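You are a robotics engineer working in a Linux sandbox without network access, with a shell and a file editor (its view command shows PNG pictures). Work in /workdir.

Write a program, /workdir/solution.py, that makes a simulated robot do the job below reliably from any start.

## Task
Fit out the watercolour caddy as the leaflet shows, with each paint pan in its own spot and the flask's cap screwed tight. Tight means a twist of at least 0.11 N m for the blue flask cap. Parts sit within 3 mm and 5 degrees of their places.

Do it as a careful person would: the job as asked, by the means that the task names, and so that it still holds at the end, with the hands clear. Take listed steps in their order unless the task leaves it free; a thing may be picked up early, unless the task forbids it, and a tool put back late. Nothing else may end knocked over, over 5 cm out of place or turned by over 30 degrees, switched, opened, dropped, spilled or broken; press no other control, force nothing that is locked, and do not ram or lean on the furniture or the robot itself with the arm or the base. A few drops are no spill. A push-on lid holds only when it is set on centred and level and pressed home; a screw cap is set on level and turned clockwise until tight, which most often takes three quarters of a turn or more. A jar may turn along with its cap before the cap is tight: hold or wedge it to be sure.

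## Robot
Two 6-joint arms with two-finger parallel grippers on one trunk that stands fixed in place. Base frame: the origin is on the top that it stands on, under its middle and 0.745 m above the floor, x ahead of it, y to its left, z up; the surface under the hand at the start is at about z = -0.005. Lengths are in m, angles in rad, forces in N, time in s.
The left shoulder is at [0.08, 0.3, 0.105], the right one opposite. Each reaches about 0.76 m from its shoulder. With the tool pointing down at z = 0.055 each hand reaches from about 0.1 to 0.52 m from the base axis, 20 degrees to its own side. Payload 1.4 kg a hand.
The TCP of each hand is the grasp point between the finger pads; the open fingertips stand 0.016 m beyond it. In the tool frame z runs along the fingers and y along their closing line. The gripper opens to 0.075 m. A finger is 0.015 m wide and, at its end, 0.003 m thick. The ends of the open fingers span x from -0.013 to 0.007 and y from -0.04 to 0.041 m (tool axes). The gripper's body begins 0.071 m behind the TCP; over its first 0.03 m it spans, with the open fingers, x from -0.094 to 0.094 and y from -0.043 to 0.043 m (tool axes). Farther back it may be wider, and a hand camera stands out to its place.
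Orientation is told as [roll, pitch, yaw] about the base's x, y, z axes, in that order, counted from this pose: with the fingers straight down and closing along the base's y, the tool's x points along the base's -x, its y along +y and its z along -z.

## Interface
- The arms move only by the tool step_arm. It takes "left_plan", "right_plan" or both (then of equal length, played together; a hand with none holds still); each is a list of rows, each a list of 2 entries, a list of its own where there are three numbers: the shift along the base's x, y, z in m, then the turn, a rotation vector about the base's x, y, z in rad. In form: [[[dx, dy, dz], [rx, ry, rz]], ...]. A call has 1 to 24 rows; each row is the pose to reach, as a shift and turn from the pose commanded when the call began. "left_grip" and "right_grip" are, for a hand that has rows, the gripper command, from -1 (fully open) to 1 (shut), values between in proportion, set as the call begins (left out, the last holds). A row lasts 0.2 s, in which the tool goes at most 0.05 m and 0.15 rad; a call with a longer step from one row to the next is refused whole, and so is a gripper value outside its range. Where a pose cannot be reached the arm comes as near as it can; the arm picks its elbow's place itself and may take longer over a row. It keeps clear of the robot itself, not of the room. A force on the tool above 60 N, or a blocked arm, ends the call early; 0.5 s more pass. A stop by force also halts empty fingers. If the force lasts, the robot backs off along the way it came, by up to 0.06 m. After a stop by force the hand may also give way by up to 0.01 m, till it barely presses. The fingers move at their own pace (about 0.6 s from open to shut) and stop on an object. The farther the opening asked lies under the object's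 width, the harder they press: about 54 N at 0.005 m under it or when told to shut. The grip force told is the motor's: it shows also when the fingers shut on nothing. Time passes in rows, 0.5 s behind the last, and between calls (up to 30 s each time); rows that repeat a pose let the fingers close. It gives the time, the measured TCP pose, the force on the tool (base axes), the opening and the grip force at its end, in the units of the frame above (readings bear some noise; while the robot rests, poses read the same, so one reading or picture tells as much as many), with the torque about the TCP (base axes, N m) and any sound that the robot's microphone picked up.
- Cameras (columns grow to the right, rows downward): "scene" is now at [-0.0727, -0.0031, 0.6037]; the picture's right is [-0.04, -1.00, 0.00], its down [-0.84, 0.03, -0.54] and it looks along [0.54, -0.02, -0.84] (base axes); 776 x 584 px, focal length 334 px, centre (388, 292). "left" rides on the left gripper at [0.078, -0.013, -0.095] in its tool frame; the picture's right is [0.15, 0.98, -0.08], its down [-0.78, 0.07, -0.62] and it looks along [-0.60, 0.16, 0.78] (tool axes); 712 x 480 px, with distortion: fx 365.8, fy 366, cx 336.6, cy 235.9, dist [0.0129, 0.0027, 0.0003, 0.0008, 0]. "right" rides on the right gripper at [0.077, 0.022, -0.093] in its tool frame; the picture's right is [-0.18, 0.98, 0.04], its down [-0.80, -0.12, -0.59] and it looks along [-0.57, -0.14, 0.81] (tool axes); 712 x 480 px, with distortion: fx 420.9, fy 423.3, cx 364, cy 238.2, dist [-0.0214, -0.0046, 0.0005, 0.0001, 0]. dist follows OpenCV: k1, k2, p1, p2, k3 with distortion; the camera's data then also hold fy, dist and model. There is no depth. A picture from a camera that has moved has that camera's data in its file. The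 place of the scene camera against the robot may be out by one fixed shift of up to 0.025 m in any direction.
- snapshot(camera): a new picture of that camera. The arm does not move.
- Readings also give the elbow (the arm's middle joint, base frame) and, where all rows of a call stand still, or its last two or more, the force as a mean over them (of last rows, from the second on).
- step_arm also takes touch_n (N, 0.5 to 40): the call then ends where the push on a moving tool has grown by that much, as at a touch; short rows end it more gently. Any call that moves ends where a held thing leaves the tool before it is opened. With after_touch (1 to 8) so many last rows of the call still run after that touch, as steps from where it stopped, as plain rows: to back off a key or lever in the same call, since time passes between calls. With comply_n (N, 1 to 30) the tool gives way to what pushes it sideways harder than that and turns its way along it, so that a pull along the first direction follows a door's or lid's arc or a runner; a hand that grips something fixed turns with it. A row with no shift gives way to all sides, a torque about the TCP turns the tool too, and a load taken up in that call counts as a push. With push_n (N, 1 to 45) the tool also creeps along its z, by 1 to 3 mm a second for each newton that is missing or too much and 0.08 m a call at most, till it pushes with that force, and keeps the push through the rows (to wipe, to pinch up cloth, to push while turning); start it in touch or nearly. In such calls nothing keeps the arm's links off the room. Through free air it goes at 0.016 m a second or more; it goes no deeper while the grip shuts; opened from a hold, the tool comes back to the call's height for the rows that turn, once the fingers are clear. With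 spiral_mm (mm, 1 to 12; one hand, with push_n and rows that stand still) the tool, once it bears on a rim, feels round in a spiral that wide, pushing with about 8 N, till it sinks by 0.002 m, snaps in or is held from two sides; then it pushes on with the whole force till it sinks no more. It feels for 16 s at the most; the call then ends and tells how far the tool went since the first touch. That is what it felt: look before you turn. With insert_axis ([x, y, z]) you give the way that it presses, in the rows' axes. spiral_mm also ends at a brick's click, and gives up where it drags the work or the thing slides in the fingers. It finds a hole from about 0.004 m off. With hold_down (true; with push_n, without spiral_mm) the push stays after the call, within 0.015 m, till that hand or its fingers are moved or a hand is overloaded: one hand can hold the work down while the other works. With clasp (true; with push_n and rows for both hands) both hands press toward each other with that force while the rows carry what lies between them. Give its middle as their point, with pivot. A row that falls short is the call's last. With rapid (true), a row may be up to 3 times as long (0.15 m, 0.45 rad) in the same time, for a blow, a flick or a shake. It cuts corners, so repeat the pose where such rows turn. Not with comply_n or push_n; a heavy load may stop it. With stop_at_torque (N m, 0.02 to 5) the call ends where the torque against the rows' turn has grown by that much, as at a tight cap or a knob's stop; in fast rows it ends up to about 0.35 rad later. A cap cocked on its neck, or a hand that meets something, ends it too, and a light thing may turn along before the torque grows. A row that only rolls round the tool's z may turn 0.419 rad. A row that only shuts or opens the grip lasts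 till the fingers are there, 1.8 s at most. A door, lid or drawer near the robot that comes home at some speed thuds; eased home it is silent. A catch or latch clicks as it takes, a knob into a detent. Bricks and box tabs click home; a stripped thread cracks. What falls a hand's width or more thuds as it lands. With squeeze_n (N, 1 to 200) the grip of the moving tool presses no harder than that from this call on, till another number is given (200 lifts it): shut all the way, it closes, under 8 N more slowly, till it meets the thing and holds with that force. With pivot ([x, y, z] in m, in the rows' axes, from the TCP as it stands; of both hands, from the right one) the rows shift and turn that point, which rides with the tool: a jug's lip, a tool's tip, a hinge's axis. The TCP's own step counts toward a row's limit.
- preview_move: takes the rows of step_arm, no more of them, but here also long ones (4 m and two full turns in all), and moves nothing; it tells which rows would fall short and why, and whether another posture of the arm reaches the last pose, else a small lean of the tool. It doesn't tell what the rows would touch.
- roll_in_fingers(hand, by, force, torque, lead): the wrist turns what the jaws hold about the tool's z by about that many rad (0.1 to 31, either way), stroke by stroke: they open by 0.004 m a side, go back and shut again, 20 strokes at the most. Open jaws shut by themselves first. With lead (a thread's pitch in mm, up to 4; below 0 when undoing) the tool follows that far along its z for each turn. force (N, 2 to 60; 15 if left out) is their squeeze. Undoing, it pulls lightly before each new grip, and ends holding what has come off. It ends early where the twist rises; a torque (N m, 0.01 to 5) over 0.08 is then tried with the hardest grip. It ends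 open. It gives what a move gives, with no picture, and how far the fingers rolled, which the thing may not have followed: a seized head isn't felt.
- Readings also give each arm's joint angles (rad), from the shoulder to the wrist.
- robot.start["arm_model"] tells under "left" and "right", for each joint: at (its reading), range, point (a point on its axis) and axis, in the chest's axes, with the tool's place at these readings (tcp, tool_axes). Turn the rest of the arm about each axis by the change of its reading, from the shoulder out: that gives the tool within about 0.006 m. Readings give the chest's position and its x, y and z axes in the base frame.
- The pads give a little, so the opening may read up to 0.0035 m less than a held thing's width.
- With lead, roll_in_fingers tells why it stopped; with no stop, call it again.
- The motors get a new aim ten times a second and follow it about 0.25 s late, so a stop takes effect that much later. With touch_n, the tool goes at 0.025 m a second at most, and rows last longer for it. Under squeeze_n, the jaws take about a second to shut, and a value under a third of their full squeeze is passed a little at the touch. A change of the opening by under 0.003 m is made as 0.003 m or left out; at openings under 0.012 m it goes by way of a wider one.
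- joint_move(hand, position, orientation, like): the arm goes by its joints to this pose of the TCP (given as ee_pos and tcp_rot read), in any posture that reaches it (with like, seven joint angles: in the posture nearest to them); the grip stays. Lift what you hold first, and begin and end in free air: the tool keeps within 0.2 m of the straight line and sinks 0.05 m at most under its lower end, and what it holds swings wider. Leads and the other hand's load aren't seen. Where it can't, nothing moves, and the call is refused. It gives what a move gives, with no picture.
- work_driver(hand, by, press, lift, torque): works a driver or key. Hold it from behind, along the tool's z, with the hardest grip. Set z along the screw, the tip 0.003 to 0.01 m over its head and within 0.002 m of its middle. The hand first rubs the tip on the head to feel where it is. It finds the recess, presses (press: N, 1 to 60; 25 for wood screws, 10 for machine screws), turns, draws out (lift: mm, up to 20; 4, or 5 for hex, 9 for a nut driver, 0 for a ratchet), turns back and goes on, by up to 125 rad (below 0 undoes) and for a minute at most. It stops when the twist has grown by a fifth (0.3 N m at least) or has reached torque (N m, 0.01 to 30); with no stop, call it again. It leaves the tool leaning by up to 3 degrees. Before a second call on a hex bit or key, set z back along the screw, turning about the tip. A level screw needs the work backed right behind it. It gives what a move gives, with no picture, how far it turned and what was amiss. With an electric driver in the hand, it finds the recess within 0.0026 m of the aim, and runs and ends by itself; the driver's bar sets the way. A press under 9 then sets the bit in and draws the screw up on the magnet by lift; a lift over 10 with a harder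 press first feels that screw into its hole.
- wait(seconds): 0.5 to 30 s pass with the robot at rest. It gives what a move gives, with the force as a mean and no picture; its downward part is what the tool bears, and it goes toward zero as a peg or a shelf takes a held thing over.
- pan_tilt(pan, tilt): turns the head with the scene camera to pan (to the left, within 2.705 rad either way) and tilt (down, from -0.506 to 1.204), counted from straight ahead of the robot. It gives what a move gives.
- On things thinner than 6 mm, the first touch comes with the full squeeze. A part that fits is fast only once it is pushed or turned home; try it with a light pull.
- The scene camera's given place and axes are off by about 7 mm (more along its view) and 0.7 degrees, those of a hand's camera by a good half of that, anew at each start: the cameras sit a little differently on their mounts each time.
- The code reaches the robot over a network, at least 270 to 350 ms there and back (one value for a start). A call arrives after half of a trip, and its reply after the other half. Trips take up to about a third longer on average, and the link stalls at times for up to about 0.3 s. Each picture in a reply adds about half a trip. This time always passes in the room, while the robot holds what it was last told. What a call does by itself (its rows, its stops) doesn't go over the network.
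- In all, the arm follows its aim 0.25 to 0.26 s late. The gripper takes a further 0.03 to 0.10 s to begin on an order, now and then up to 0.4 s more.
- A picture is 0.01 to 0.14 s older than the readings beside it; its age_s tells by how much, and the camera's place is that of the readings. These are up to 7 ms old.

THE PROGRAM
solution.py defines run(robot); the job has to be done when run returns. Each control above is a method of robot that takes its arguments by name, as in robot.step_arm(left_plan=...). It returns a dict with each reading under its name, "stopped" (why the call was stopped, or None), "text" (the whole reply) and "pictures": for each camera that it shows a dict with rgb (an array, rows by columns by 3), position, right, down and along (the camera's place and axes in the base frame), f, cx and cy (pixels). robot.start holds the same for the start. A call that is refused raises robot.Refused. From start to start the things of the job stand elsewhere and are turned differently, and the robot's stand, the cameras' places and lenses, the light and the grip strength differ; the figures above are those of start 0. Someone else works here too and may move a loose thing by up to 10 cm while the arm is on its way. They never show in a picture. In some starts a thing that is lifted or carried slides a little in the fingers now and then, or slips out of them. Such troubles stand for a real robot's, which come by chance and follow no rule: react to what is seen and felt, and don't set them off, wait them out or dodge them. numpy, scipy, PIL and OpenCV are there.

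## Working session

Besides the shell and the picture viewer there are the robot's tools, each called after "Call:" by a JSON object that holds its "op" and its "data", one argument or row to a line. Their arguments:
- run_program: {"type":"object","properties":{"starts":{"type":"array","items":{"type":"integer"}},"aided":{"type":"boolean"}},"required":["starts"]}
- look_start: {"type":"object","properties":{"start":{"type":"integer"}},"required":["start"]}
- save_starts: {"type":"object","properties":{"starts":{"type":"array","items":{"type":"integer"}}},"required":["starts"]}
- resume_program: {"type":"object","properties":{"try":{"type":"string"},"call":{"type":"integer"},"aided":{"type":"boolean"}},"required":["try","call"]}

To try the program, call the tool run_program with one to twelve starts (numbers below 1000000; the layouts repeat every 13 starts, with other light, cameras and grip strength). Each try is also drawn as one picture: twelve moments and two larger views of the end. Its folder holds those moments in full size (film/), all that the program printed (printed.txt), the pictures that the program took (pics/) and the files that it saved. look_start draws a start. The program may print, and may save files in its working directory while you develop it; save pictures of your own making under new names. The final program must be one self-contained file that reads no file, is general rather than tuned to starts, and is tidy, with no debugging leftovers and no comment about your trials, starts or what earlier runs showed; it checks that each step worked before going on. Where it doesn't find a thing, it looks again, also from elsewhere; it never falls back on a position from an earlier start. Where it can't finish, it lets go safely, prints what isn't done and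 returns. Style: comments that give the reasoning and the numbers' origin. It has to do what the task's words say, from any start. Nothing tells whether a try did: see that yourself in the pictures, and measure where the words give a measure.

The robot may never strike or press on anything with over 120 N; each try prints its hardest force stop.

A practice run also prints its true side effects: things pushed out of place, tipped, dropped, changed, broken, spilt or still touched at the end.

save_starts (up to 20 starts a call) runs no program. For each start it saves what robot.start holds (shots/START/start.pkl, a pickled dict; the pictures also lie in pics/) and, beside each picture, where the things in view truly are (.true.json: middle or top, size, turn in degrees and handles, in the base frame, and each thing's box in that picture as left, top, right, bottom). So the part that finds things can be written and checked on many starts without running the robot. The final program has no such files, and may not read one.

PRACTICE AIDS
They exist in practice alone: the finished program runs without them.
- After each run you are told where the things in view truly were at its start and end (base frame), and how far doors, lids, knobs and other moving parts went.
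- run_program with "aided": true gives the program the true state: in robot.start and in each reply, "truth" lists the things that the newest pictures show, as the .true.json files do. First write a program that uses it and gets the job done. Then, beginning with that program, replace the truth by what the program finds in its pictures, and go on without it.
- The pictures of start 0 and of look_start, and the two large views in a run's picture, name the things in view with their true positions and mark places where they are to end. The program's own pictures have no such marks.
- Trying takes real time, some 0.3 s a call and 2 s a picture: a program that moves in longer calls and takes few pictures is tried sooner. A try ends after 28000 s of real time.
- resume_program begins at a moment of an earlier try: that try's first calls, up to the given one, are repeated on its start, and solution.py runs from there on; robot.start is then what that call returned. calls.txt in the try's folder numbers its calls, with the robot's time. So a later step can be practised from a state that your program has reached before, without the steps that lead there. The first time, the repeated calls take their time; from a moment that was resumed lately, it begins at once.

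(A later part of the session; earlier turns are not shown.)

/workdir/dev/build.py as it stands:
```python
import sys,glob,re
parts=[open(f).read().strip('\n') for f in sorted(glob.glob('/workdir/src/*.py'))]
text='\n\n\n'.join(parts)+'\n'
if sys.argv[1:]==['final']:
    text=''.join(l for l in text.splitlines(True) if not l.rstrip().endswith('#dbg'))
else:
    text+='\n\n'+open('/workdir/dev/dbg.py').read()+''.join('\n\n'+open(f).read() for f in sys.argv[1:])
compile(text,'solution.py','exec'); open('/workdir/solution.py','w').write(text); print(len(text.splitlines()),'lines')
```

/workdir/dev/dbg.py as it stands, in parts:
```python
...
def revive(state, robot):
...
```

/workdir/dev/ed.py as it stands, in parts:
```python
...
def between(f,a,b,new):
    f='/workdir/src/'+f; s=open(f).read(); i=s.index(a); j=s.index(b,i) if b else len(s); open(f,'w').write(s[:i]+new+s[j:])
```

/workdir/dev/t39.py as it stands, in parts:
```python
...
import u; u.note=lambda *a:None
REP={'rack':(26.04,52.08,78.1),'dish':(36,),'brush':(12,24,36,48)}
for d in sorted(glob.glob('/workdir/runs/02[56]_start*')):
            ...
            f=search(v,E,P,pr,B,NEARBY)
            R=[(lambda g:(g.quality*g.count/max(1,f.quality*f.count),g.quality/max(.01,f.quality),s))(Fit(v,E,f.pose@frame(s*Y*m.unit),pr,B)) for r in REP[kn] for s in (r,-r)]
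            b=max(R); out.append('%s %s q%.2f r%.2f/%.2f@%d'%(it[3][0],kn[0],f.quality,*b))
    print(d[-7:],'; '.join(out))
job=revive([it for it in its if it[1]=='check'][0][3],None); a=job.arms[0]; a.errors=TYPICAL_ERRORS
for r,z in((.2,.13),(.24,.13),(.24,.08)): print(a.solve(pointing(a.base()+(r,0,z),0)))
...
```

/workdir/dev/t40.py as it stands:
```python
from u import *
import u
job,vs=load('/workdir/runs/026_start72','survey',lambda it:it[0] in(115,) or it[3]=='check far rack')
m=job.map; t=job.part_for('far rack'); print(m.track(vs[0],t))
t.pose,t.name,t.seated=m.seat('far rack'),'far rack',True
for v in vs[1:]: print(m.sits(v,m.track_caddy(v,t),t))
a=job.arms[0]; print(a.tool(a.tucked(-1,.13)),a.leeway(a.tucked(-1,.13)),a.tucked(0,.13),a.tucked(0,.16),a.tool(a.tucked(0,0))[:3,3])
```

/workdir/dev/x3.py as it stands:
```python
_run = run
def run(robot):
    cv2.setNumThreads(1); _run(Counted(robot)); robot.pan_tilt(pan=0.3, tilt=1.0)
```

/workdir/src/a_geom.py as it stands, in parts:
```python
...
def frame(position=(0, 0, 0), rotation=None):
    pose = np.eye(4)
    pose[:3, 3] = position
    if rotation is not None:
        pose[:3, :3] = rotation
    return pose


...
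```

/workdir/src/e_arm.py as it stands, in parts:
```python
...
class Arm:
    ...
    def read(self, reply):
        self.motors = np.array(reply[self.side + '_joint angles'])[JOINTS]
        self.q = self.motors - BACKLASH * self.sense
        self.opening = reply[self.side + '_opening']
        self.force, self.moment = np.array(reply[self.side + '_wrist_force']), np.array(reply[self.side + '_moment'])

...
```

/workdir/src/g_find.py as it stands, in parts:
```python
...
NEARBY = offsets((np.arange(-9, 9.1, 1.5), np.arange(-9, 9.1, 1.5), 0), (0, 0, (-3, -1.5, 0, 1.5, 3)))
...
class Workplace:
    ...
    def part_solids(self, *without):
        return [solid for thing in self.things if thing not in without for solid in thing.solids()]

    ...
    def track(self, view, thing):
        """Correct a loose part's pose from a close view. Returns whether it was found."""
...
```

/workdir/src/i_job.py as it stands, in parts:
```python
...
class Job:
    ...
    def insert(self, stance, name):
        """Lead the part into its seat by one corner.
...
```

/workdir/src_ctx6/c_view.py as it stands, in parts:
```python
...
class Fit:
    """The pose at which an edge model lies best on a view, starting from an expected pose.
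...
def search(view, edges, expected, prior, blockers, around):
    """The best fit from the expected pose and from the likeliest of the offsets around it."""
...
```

```bash
cd /workdir; cat > /tmp/e8.py <<'EOF'
import sys; sys.path.insert(0,'/workdir/dev'); from ed import *
f='g_find.py'
between(f,'''        """The best fit of a part near''',"    def track(self",'''        """The best fit of a part near an expected pose, or whole repeats beside it."""
        blockers = self.part_solids(thing)
        fit = search(view, edges, expected, prior, blockers, NEARBY)
        rivals = [Fit(view, edges, fit.pose @ frame(shift * Y), prior, blockers) for shift in thing.kind.repeats]
        # On a true edge 0.8 of the samples match and on bare board none, so each counts from 0.4.
        return max([fit] + rivals, key=lambda each: each.count * (each.quality - 0.4 + 0.03 * (each is fit)))

''')
EOF
python3 /tmp/e8.py; cd dev; python3 - <<'EOF'
s=open('t39.py').read()
s=s.replace("02[56]_","02[568]_").replace("(g.quality*g.count/max(1,f.quality*f.count),g.quality/max(.01,f.quality),s)","(g.count*(g.quality-.4)/max(1,f.count)-(f.quality-.4),s)").replace("q%.2f r%.2f/%.2f@%d'%(it[3][0],kn[0],f.quality,*b)","%.2f'%(it[3][0],kn[0],b[0])").replace("'dish':(36,),","").replace("(26.04,52.08,78.1)","(26.04,52.08)").replace("(12,24,36,48)","(12,24)")
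open('t39.py','w').write(s[:s.index("job=revive([it for")])
EOF
python3 t39.py 2>&1 | head
```

```text
start71 t r -0.08; c r -0.05; t r 0.04; c r 0.01; t b -0.03; t b 0.00; c b -0.09; c b -0.11; c b -0.19; c b -0.23
start72 t r 0.10; c r 0.07; c r 0.00; c r 0.11; c r 0.12; t r -0.08; c r -0.05; c r -0.11; c r -0.10; c r -0.14
start73 t r -0.08; c r -0.03; t r -0.09; c r -0.03; t b -0.09; c b -0.10; c b -0.15; c b -0.16; c b 0.10
start74 
start75 t r -0.05; c r -0.08; t r -0.05; c r -0.04; t b -0.07; c b -0.04; c b -0.11; c b -0.13; c b -0.40; c b -0.10
start76 t r -0.08; c r -0.06; t r -0.07; c r -0.08; t b -0.09; c b -0.04; c b -0.15; c b -0.09; c b -0.06
start77 t r -0.09; c r -0.06; t r -0.09; c r -0.07; t b -0.11; c b -0.06; c b -0.18; c b -0.13; c b -0.11
start72 t r -0.07; c r -0.08; t r -0.02; c r -0.10; t b -0.17; c b 0.04; c b -0.24; c b -0.18; c b -0.15
```

```bash
cd /workdir; python3 dev/build.py dev/x3.py; cd dev; python3 t40.py 2>&1 | cut -c1-100 | head -4
```

```text
1835 lines
[0] track rack 0.682 0.744 [-7.6 30.2 -0.9 -1.2  4.3 -7.1] z -0.7
True
[0] caddy 0.945 180 [-0.1  0.6 -0.6 -1.   5.2 -4.7]
[0] SEATED far rack 0.83 0.802 off 30.766 [-0.4 31.   3.7 41.4  5.3  0.7] None
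```

Call:
{"op": "run_program", "data": {
  "starts": [74,78,79,80,81,82,83],
  "aided": true
}}

```text
start 74: the program ran to its end; ended at 1752 s after 799 calls; force stops 0; side effects: none; picture: runs/029_start74/film.png
truly, at the start (base frame, m): walnut watercolour caddy middle [0.266, 0.175, 0.023], turned -83.0 degrees; black pan rack middle [0.414, 0.175, 0.014], turned 98.0 degrees; black pan rack middle [0.441, -0.157, 0.014], turned 91.0 degrees; yellow paint pan middle [0.296, 0.433, 0.014], turned -18.0 degrees; orange paint pan middle [0.267, -0.117, 0.014], turned -130.0 degrees; red paint pan middle [0.27, 0.369, 0.014], turned 148.0 degrees; pink paint pan middle [0.33, -0.159, 0.014], turned 171.0 degrees; purple paint pan middle [0.39, -0.074, 0.014], turned 100.0 degrees; teal paint pan middle [0.206, 0.373, 0.014], turned -152.0 degrees; beige paint pan middle [0.33, -0.115, 0.014], turned -69.0 degrees; brown paint pan middle [0.333, 0.387, 0.014], turned -161.0 degrees; grey paint pan middle [0.388, -0.139, 0.014], turned -97.0 degrees; black paint pan middle [0.288, -0.157, 0.014], turned 119.0 degrees; square water flask middle [0.379, -0.229, 0.037], turned 85.0 degrees; small rinsing cup middle [0.473, -0.271, 0.025], turned 169.0 degrees; twin mixing dish middle [0.295, -0.319, 0.015], turned 18.0 degrees
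truly, at the end (base frame, m): walnut watercolour caddy middle [0.266, 0.176, 0.023], turned -83.0 degrees; black pan rack middle [0.329, 0.227, 0.027], turned 97.0 degrees; black pan rack middle [0.276, 0.221, 0.027], turned -83.0 degrees; yellow paint pan middle [0.322, 0.287, 0.037], turned -83.0 degrees; orange paint pan middle [0.325, 0.264, 0.037], turned 97.0 degrees; red paint pan middle [0.327, 0.239, 0.037], turned 97.0 degrees; pink paint pan middle [0.331, 0.215, 0.037], turned 97.0 degrees; purple paint pan middle [0.334, 0.19, 0.037], turned -82.0 degrees; blue paint pan middle [0.336, 0.166, 0.037], turned 98.0 degrees; teal paint pan middle [0.268, 0.281, 0.037], turned 97.0 degrees; green paint pan middle [0.271, 0.257, 0.037], turned 97.0 degrees; beige paint pan middle [0.274, 0.233, 0.037], turned -83.0 degrees; brown paint pan middle [0.277, 0.208, 0.037], turned 98.0 degrees; grey paint pan middle [0.28, 0.184, 0.037], turned 97.0 degrees; black paint pan middle [0.283, 0.159, 0.037], turned -83.0 degrees; square water flask middle [0.339, 0.095, 0.044], turned -174.0 degrees
While fitting the purple pan: the left arm was stopped: stopped in row 5 (left hand): the held thing left the tool; the commanded pose is now the measured one.
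The cap is tight at 0.22 N m.
The caddy is fitted out.

start 78: the program ran to its end; ended at 1386 s after 668 calls; force stops 0; side effects: none; picture: runs/029_start78/film.png
truly, at the start (base frame, m): walnut watercolour caddy middle [0.305, 0.12, 0.024], turned -97.0 degrees; black pan rack middle [0.453, 0.102, 0.015], turned 83.0 degrees; black pan rack middle [0.409, -0.26, 0.015], turned 83.0 degrees; yellow paint pan middle [0.245, -0.165, 0.015], turned -11.0 degrees; orange paint pan middle [0.41, 0.376, 0.015], turned 71.0 degrees; red paint pan middle [0.336, 0.383, 0.015], turned 143.0 degrees; pink paint pan middle [0.347, -0.268, 0.015], turned -104.0 degrees; purple paint pan middle [0.299, -0.222, 0.015], turned 65.0 degrees; blue paint pan middle [0.289, 0.304, 0.015], turned -61.0 degrees; teal paint pan middle [0.355, 0.334, 0.015], turned 69.0 degrees; green paint pan middle [0.301, -0.181, 0.015], turned -101.0 degrees; beige paint pan middle [0.284, 0.4, 0.015], turned -34.0 degrees; brown paint pan middle [0.407, 0.331, 0.015], turned -109.0 degrees; grey paint pan middle [0.245, -0.22, 0.015], turned -29.0 degrees; black paint pan middle [0.365, -0.184, 0.015], turned 65.0 degrees; square water flask middle [0.337, -0.334, 0.04], turned -154.0 degrees
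truly, at the end (base frame, m): walnut watercolour caddy middle [0.305, 0.12, 0.024], turned -97.0 degrees; black pan rack middle [0.385, 0.158, 0.029], turned 83.0 degrees; black pan rack middle [0.326, 0.164, 0.029], turned -97.0 degrees; yellow paint pan middle [0.393, 0.224, 0.04], turned 83.0 degrees; orange paint pan middle [0.39, 0.197, 0.04], turned -97.0 degrees; red paint pan middle [0.387, 0.171, 0.04], turned 83.0 degrees; pink paint pan middle [0.383, 0.144, 0.04], turned -97.0 degrees; purple paint pan middle [0.38, 0.118, 0.04], turned 83.0 degrees; blue paint pan middle [0.377, 0.091, 0.04], turned 83.0 degrees; teal paint pan middle [0.334, 0.231, 0.04], turned 83.0 degrees; green paint pan middle [0.331, 0.204, 0.04], turned -97.0 degrees; beige paint pan middle [0.328, 0.178, 0.04], turned -96.0 degrees; brown paint pan middle [0.325, 0.151, 0.04], turned 83.0 degrees; grey paint pan middle [0.322, 0.125, 0.04], turned -97.0 degrees; black paint pan middle [0.319, 0.097, 0.04], turned 83.0 degrees; square water flask middle [0.361, 0.015, 0.047], turned -6.0 degrees
While fitting the yellow pan: the fingers did not get down beside the yellow pan.
While fitting the green pan: the right arm was stopped: stopped in row 13 (right hand): the held thing left the tool; the commanded pose is now the measured one.
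While fitting the flask: the caddy is not where it was.
Giving up: 'NoneType' object has no attribute 'relax'.
Traceback (most recent call last):
  File "solution.py", line 1737, in run
    job.assemble()
    ~~~~~~~~~~~~^^
  File "solution.py", line 1719, in assemble
    self.persist(f'fitting the {name}', lambda: self.fit_in(name))
    ~~~~~~~~~~~~^^^^^^^^^^^^^^^^^^^^^^^^^^^^^^^^^^^^^^^^^^^^^^^^^^
  File "solution.py", line 1690, in persist
    return action()
  File "solution.py", line 1719, in <lambda>
    self.persist(f'fitting the {name}', lambda: self.fit_in(name))
                                                ~~~~~~~~~~~^^^^^^
  File "solution.py", line 1653, in fit_in
    self.check(thing)
    ~~~~~~~~~~^^^^^^^
  File "solution.py", line 1609, in check
    self.busy.relax(FULL_OPENING)
    ^^^^^^^^^^^^^^^
AttributeError: 'NoneType' object has no attribute 'relax'
Not done: flask, cap, eraser, dish, cup, brush

start 79: the program ran to its end; ended at 3117 s after 1419 calls; force stops 0; side effects: none; picture: runs/029_start79/film.png
truly, at the start (base frame, m): walnut watercolour caddy middle [0.313, 0.084, 0.018], turned -107.0 degrees; black pan rack middle [0.454, 0.068, 0.01], turned 79.0 degrees; black pan rack middle [0.373, -0.273, 0.01], turned 81.0 degrees; yellow paint pan middle [0.309, -0.237, 0.01], turned 47.0 degrees; orange paint pan middle [0.432, 0.253, 0.01], turned 138.0 degrees; red paint pan middle [0.458, 0.331, 0.01], turned 141.0 degrees; pink paint pan middle [0.338, -0.196, 0.01], turned 82.0 degrees; purple paint pan middle [0.319, 0.356, 0.01], turned 56.0 degrees; blue paint pan middle [0.36, 0.262, 0.01], turned -84.0 degrees; teal paint pan middle [0.291, 0.309, 0.01], turned -168.0 degrees; green paint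 pan middle [0.223, -0.218, 0.01], turned 78.0 degrees; beige paint pan middle [0.261, -0.25, 0.01], turned -158.0 degrees; brown paint pan middle [0.229, -0.16, 0.01], turned 87.0 degrees; grey paint pan middle [0.357, 0.339, 0.01], turned 147.0 degrees; black paint pan middle [0.286, -0.172, 0.01], turned -152.0 degrees; square water flask middle [0.289, -0.306, 0.033], turned 79.0 degrees
truly, at the end (base frame, m): walnut watercolour caddy middle [0.314, 0.086, 0.018], turned -107.0 degrees; black pan rack middle [0.392, 0.107, 0.023], turned -107.0 degrees; black pan rack middle [0.34, 0.123, 0.023], turned 73.0 degrees; yellow paint pan middle [0.411, 0.166, 0.033], turned -107.0 degrees; orange paint pan middle [0.403, 0.142, 0.033], turned 73.0 degrees; red paint pan middle [0.396, 0.119, 0.033], turned 73.0 degrees; pink paint pan middle [0.389, 0.095, 0.033], turned 73.0 degrees; purple paint pan middle [0.381, 0.071, 0.033], turned -107.0 degrees; blue paint pan middle [0.374, 0.048, 0.033], turned 73.0 degrees; teal paint pan middle [0.358, 0.182, 0.033], turned -107.0 degrees; green paint pan middle [0.351, 0.158, 0.033], turned 73.0 degrees; beige paint pan middle [0.344, 0.135, 0.033], turned 73.0 degrees; brown paint pan middle [0.337, 0.111, 0.033], turned 73.0 degrees; grey paint pan middle [0.33, 0.087, 0.033], turned 73.0 degrees; black paint pan middle [0.322, 0.063, 0.033], turned -107.0 degrees; square water flask middle [0.348, -0.019, 0.039], turned 72.0 degrees
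While fitting the near rack: the rack is not where it was.
While fitting the near rack: the right arm cannot reach there.
While fitting the green pan: the left arm was stopped: stopped in row 6 (left hand): the held thing left the tool; the commanded pose is now the measured one.
The cap is tight at 0.37 N m.
The caddy is fitted out.

start 80: the program ran to its end; ended at 2563 s after 1126 calls; force stops 0; side effects: none; picture: runs/029_start80/film.png
truly, at the start (base frame, m): walnut watercolour caddy middle [0.327, 0.17, 0.019], turned -96.0 degrees; black pan rack middle [0.475, 0.127, 0.01], turned 84.0 degrees; black pan rack middle [0.43, -0.192, 0.01], turned 83.0 degrees; yellow paint pan middle [0.338, -0.096, 0.01], turned -115.0 degrees; orange paint pan middle [0.29, 0.416, 0.01], turned -178.0 degrees; red paint pan middle [0.448, 0.401, 0.01], turned 27.0 degrees; pink paint pan middle [0.422, 0.338, 0.01], turned 134.0 degrees; purple paint pan middle [0.365, 0.341, 0.01], turned -120.0 degrees; blue paint pan middle [0.243, -0.192, 0.01], turned 105.0 degrees; teal paint pan middle [0.359, -0.159, 0.01], turned -133.0 degrees; green paint pan middle [0.277, -0.095, 0.01], turned -72.0 degrees; beige paint pan middle [0.325, -0.182, 0.01], turned -126.0 degrees; brown paint pan middle [0.298, 0.36, 0.01], turned -34.0 degrees; grey paint pan middle [0.398, 0.398, 0.01], turned 135.0 degrees; black paint pan middle [0.388, -0.125, 0.01], turned 150.0 degrees; square water flask middle [0.368, -0.236, 0.035], turned 17.0 degrees
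truly, at the end (base frame, m): walnut watercolour caddy middle [0.327, 0.171, 0.019], turned -96.0 degrees; black pan rack middle [0.406, 0.209, 0.024], turned 84.0 degrees; black pan rack middle [0.348, 0.215, 0.024], turned -96.0 degrees; yellow paint pan middle [0.414, 0.275, 0.035], turned -96.0 degrees; orange paint pan middle [0.411, 0.249, 0.035], turned 84.0 degrees; red paint pan middle [0.408, 0.222, 0.035], turned -96.0 degrees; pink paint pan middle [0.405, 0.196, 0.035], turned 84.0 degrees; purple paint pan middle [0.402, 0.169, 0.035], turned 84.0 degrees; blue paint pan middle [0.399, 0.143, 0.035], turned 84.0 degrees; teal paint pan middle [0.355, 0.282, 0.035], turned 84.0 degrees; green paint pan middle [0.352, 0.255, 0.035], turned -96.0 degrees; beige paint pan middle [0.349, 0.229, 0.035], turned -96.0 degrees; brown paint pan middle [0.347, 0.202, 0.035], turned -96.0 degrees; grey paint pan middle [0.344, 0.176, 0.035], turned 84.0 degrees; black paint pan middle [0.34, 0.149, 0.035], turned -96.0 degrees; square water flask middle [0.384, 0.066, 0.042], turned 172.0 degrees
While fitting the flask: the right arm cannot reach there.
While fitting the flask: the flask is not where it was.
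The cap is tight at 0.27 N m.
While fitting the eraser: the eraser is not where it was.
The caddy is fitted out.

start 81: the program ran to its end; ended at 1634 s after 780 calls; force stops 0; side effects: none; picture: runs/029_start81/film.png
truly, at the start (base frame, m): walnut watercolour caddy middle [0.253, 0.187, 0.018], turned -84.0 degrees; black pan rack middle [0.398, 0.205, 0.009], turned 92.0 degrees; black pan rack middle [0.427, -0.146, 0.009], turned -90.0 degrees; yellow paint pan middle [0.376, -0.152, 0.009], turned -105.0 degrees; orange paint pan middle [0.369, -0.1, 0.009], turned -97.0 degrees; pink paint pan middle [0.327, -0.141, 0.009], turned 31.0 degrees; purple paint pan middle [0.312, 0.453, 0.009], turned -176.0 degrees; blue paint pan middle [0.265, -0.155, 0.009], turned 44.0 degrees; teal paint pan middle [0.331, 0.362, 0.009], turned -95.0 degrees; green paint pan middle [0.259, 0.417, 0.009], turned -17.0 degrees; beige paint pan middle [0.316, -0.083, 0.009], turned 137.0 degrees; grey paint pan middle [0.271, 0.366, 0.009], turned 78.0 degrees; black paint pan middle [0.255, -0.087, 0.009], turned 81.0 degrees; square water flask middle [0.368, -0.215, 0.033], turned 70.0 degrees; small rinsing cup middle [0.462, -0.28, 0.02], turned 60.0 degrees; twin mixing dish middle [0.26, -0.305, 0.01], turned 21.0 degrees
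truly, at the end (base frame, m): walnut watercolour caddy middle [0.253, 0.188, 0.018], turned -84.0 degrees; black pan rack middle [0.32, 0.241, 0.023], turned 96.0 degrees; black pan rack middle [0.264, 0.235, 0.023], turned 96.0 degrees; yellow paint pan middle [0.313, 0.305, 0.033], turned 96.0 degrees; orange paint pan middle [0.316, 0.28, 0.033], turned -84.0 degrees; red paint pan middle [0.319, 0.254, 0.033], turned 96.0 degrees; pink paint pan middle [0.322, 0.228, 0.033], turned -84.0 degrees; purple paint pan middle [0.325, 0.202, 0.033], turned 97.0 degrees; blue paint pan middle [0.327, 0.177, 0.033], turned -84.0 degrees; teal paint pan middle [0.257, 0.3, 0.033], turned 96.0 degrees; green paint pan middle [0.26, 0.274, 0.033], turned -84.0 degrees; beige paint pan middle [0.263, 0.248, 0.033], turned 96.0 degrees; brown paint pan middle [0.265, 0.222, 0.033], turned -84.0 degrees; grey paint pan middle [0.268, 0.196, 0.033], turned -84.0 degrees; black paint pan middle [0.271, 0.17, 0.033], turned 96.0 degrees; square water flask middle [0.329, 0.101, 0.04], turned -175.0 degrees
The cap is tight at 0.34 N m.
The caddy is fitted out.

start 82: the program ran to its end; ended at 2031 s after 934 calls; force stops 0; side effects: none; picture: runs/029_start82/film.png
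truly, at the start (base frame, m): walnut watercolour caddy middle [0.259, 0.173, 0.021], turned -86.0 degrees; black pan rack middle [0.403, 0.183, 0.013], turned 85.0 degrees; black pan rack middle [0.449, -0.18, 0.013], turned 91.0 degrees; yellow paint pan middle [0.326, 0.347, 0.013], turned -82.0 degrees; red paint pan middle [0.313, -0.14, 0.013], turned 95.0 degrees; pink paint pan middle [0.315, 0.407, 0.013], turned 0.0 degrees; purple paint pan middle [0.383, -0.115, 0.013], turned 87.0 degrees; blue paint pan middle [0.275, -0.181, 0.013], turned -13.0 degrees; green paint pan middle [0.25, -0.12, 0.013], turned 68.0 degrees; beige paint pan middle [0.391, -0.152, 0.013], turned 107.0 degrees; brown paint pan middle [0.319, -0.184, 0.013], turned -169.0 degrees; grey paint pan middle [0.25, 0.376, 0.013], turned 160.0 degrees; black paint pan middle [0.191, 0.344, 0.013], turned 147.0 degrees; square water flask middle [0.368, -0.228, 0.035], turned -121.0 degrees; small rinsing cup middle [0.457, -0.293, 0.023], turned -118.0 degrees; twin mixing dish middle [0.274, -0.348, 0.014], turned -149.0 degrees
truly, at the end (base frame, m): walnut watercolour caddy middle [0.26, 0.173, 0.021], turned -86.0 degrees; black pan rack middle [0.324, 0.22, 0.026], turned -86.0 degrees; black pan rack middle [0.272, 0.217, 0.026], turned 94.0 degrees; yellow paint pan middle [0.321, 0.28, 0.035], turned -86.0 degrees; orange paint pan middle [0.322, 0.257, 0.035], turned 94.0 degrees; red paint pan middle [0.324, 0.233, 0.035], turned 94.0 degrees; pink paint pan middle [0.326, 0.208, 0.035], turned -86.0 degrees; purple paint pan middle [0.327, 0.184, 0.035], turned 94.0 degrees; blue paint pan middle [0.329, 0.16, 0.035], turned 94.0 degrees; teal paint pan middle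 [0.267, 0.277, 0.035], turned 94.0 degrees; green paint pan middle [0.269, 0.253, 0.035], turned 94.0 degrees; beige paint pan middle [0.271, 0.229, 0.035], turned 94.0 degrees; brown paint pan middle [0.273, 0.204, 0.035], turned 94.0 degrees; grey paint pan middle [0.274, 0.18, 0.035], turned 94.0 degrees; black paint pan middle [0.276, 0.156, 0.035], turned 94.0 degrees; square water flask middle [0.328, 0.09, 0.042], turned -87.0 degrees
The cap is tight at 0.30 N m.
While fitting the dish: the dish is not where it was.
The caddy is fitted out.

start 83: the program ran to its end; ended at 1883 s after 877 calls; force stops 0; side effects: none; picture: runs/029_start83/film.png
truly, at the start (base frame, m): walnut watercolour caddy middle [0.24, 0.164, 0.025], turned -85.0 degrees; black pan rack middle [0.39, 0.174, 0.016], turned 95.0 degrees; black pan rack middle [0.42, -0.199, 0.016], turned 98.0 degrees; yellow paint pan middle [0.237, -0.133, 0.016], turned 136.0 degrees; orange paint pan middle [0.254, 0.379, 0.016], turned -172.0 degrees; purple paint pan middle [0.296, -0.145, 0.016], turned 21.0 degrees; blue paint pan middle [0.348, -0.151, 0.016], turned -1.0 degrees; teal paint pan middle [0.232, -0.203, 0.016], turned 95.0 degrees; beige paint pan middle [0.371, -0.099, 0.016], turned 128.0 degrees; brown paint pan middle [0.299, -0.205, 0.016], turned -29.0 degrees; grey paint pan middle [0.21, 0.353, 0.016], turned 133.0 degrees; black paint pan middle [0.337, 0.364, 0.016], turned 114.0 degrees; square water flask middle [0.349, -0.258, 0.04], turned 0.0 degrees; small rinsing cup middle [0.431, -0.337, 0.027], turned 77.0 degrees; twin mixing dish middle [0.269, -0.331, 0.017], turned -50.0 degrees; pink block eraser middle [0.363, -0.317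, 0.017], turned -28.0 degrees
truly, at the end (base frame, m): walnut watercolour caddy middle [0.242, 0.166, 0.025], turned -85.0 degrees; black pan rack middle [0.311, 0.217, 0.03], turned 95.0 degrees; black pan rack middle [0.254, 0.213, 0.03], turned 95.0 degrees; yellow paint pan middle [0.306, 0.283, 0.04], turned 95.0 degrees; orange paint pan middle [0.308, 0.256, 0.04], turned 95.0 degrees; red paint pan middle [0.31, 0.23, 0.04], turned 95.0 degrees; pink paint pan middle [0.312, 0.204, 0.04], turned 95.0 degrees; purple paint pan middle [0.315, 0.177, 0.04], turned -85.0 degrees; blue paint pan middle [0.317, 0.151, 0.04], turned 95.0 degrees; teal paint pan middle [0.248, 0.279, 0.04], turned 95.0 degrees; green paint pan middle [0.251, 0.252, 0.04], turned -85.0 degrees; beige paint pan middle [0.253, 0.226, 0.04], turned 94.0 degrees; brown paint pan middle [0.255, 0.2, 0.04], turned -85.0 degrees; grey paint pan middle [0.257, 0.173, 0.04], turned 94.0 degrees; black paint pan middle [0.259, 0.147, 0.04], turned -86.0 degrees; square water flask middle [0.317, 0.075, 0.047], turned 93.0 degrees
While fitting the far rack: the left arm was stopped: stopped in row 5 (left hand): the held thing left the tool; the commanded pose is now the measured one.
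While fitting the cap: the cap did not go in.
The cap is tight at 0.27 N m.
While fitting the cup: the right arm was stopped: stopped in row 5 (right hand): the held thing left the tool; the commanded pose is now the measured one.
The caddy is fitted out.
```

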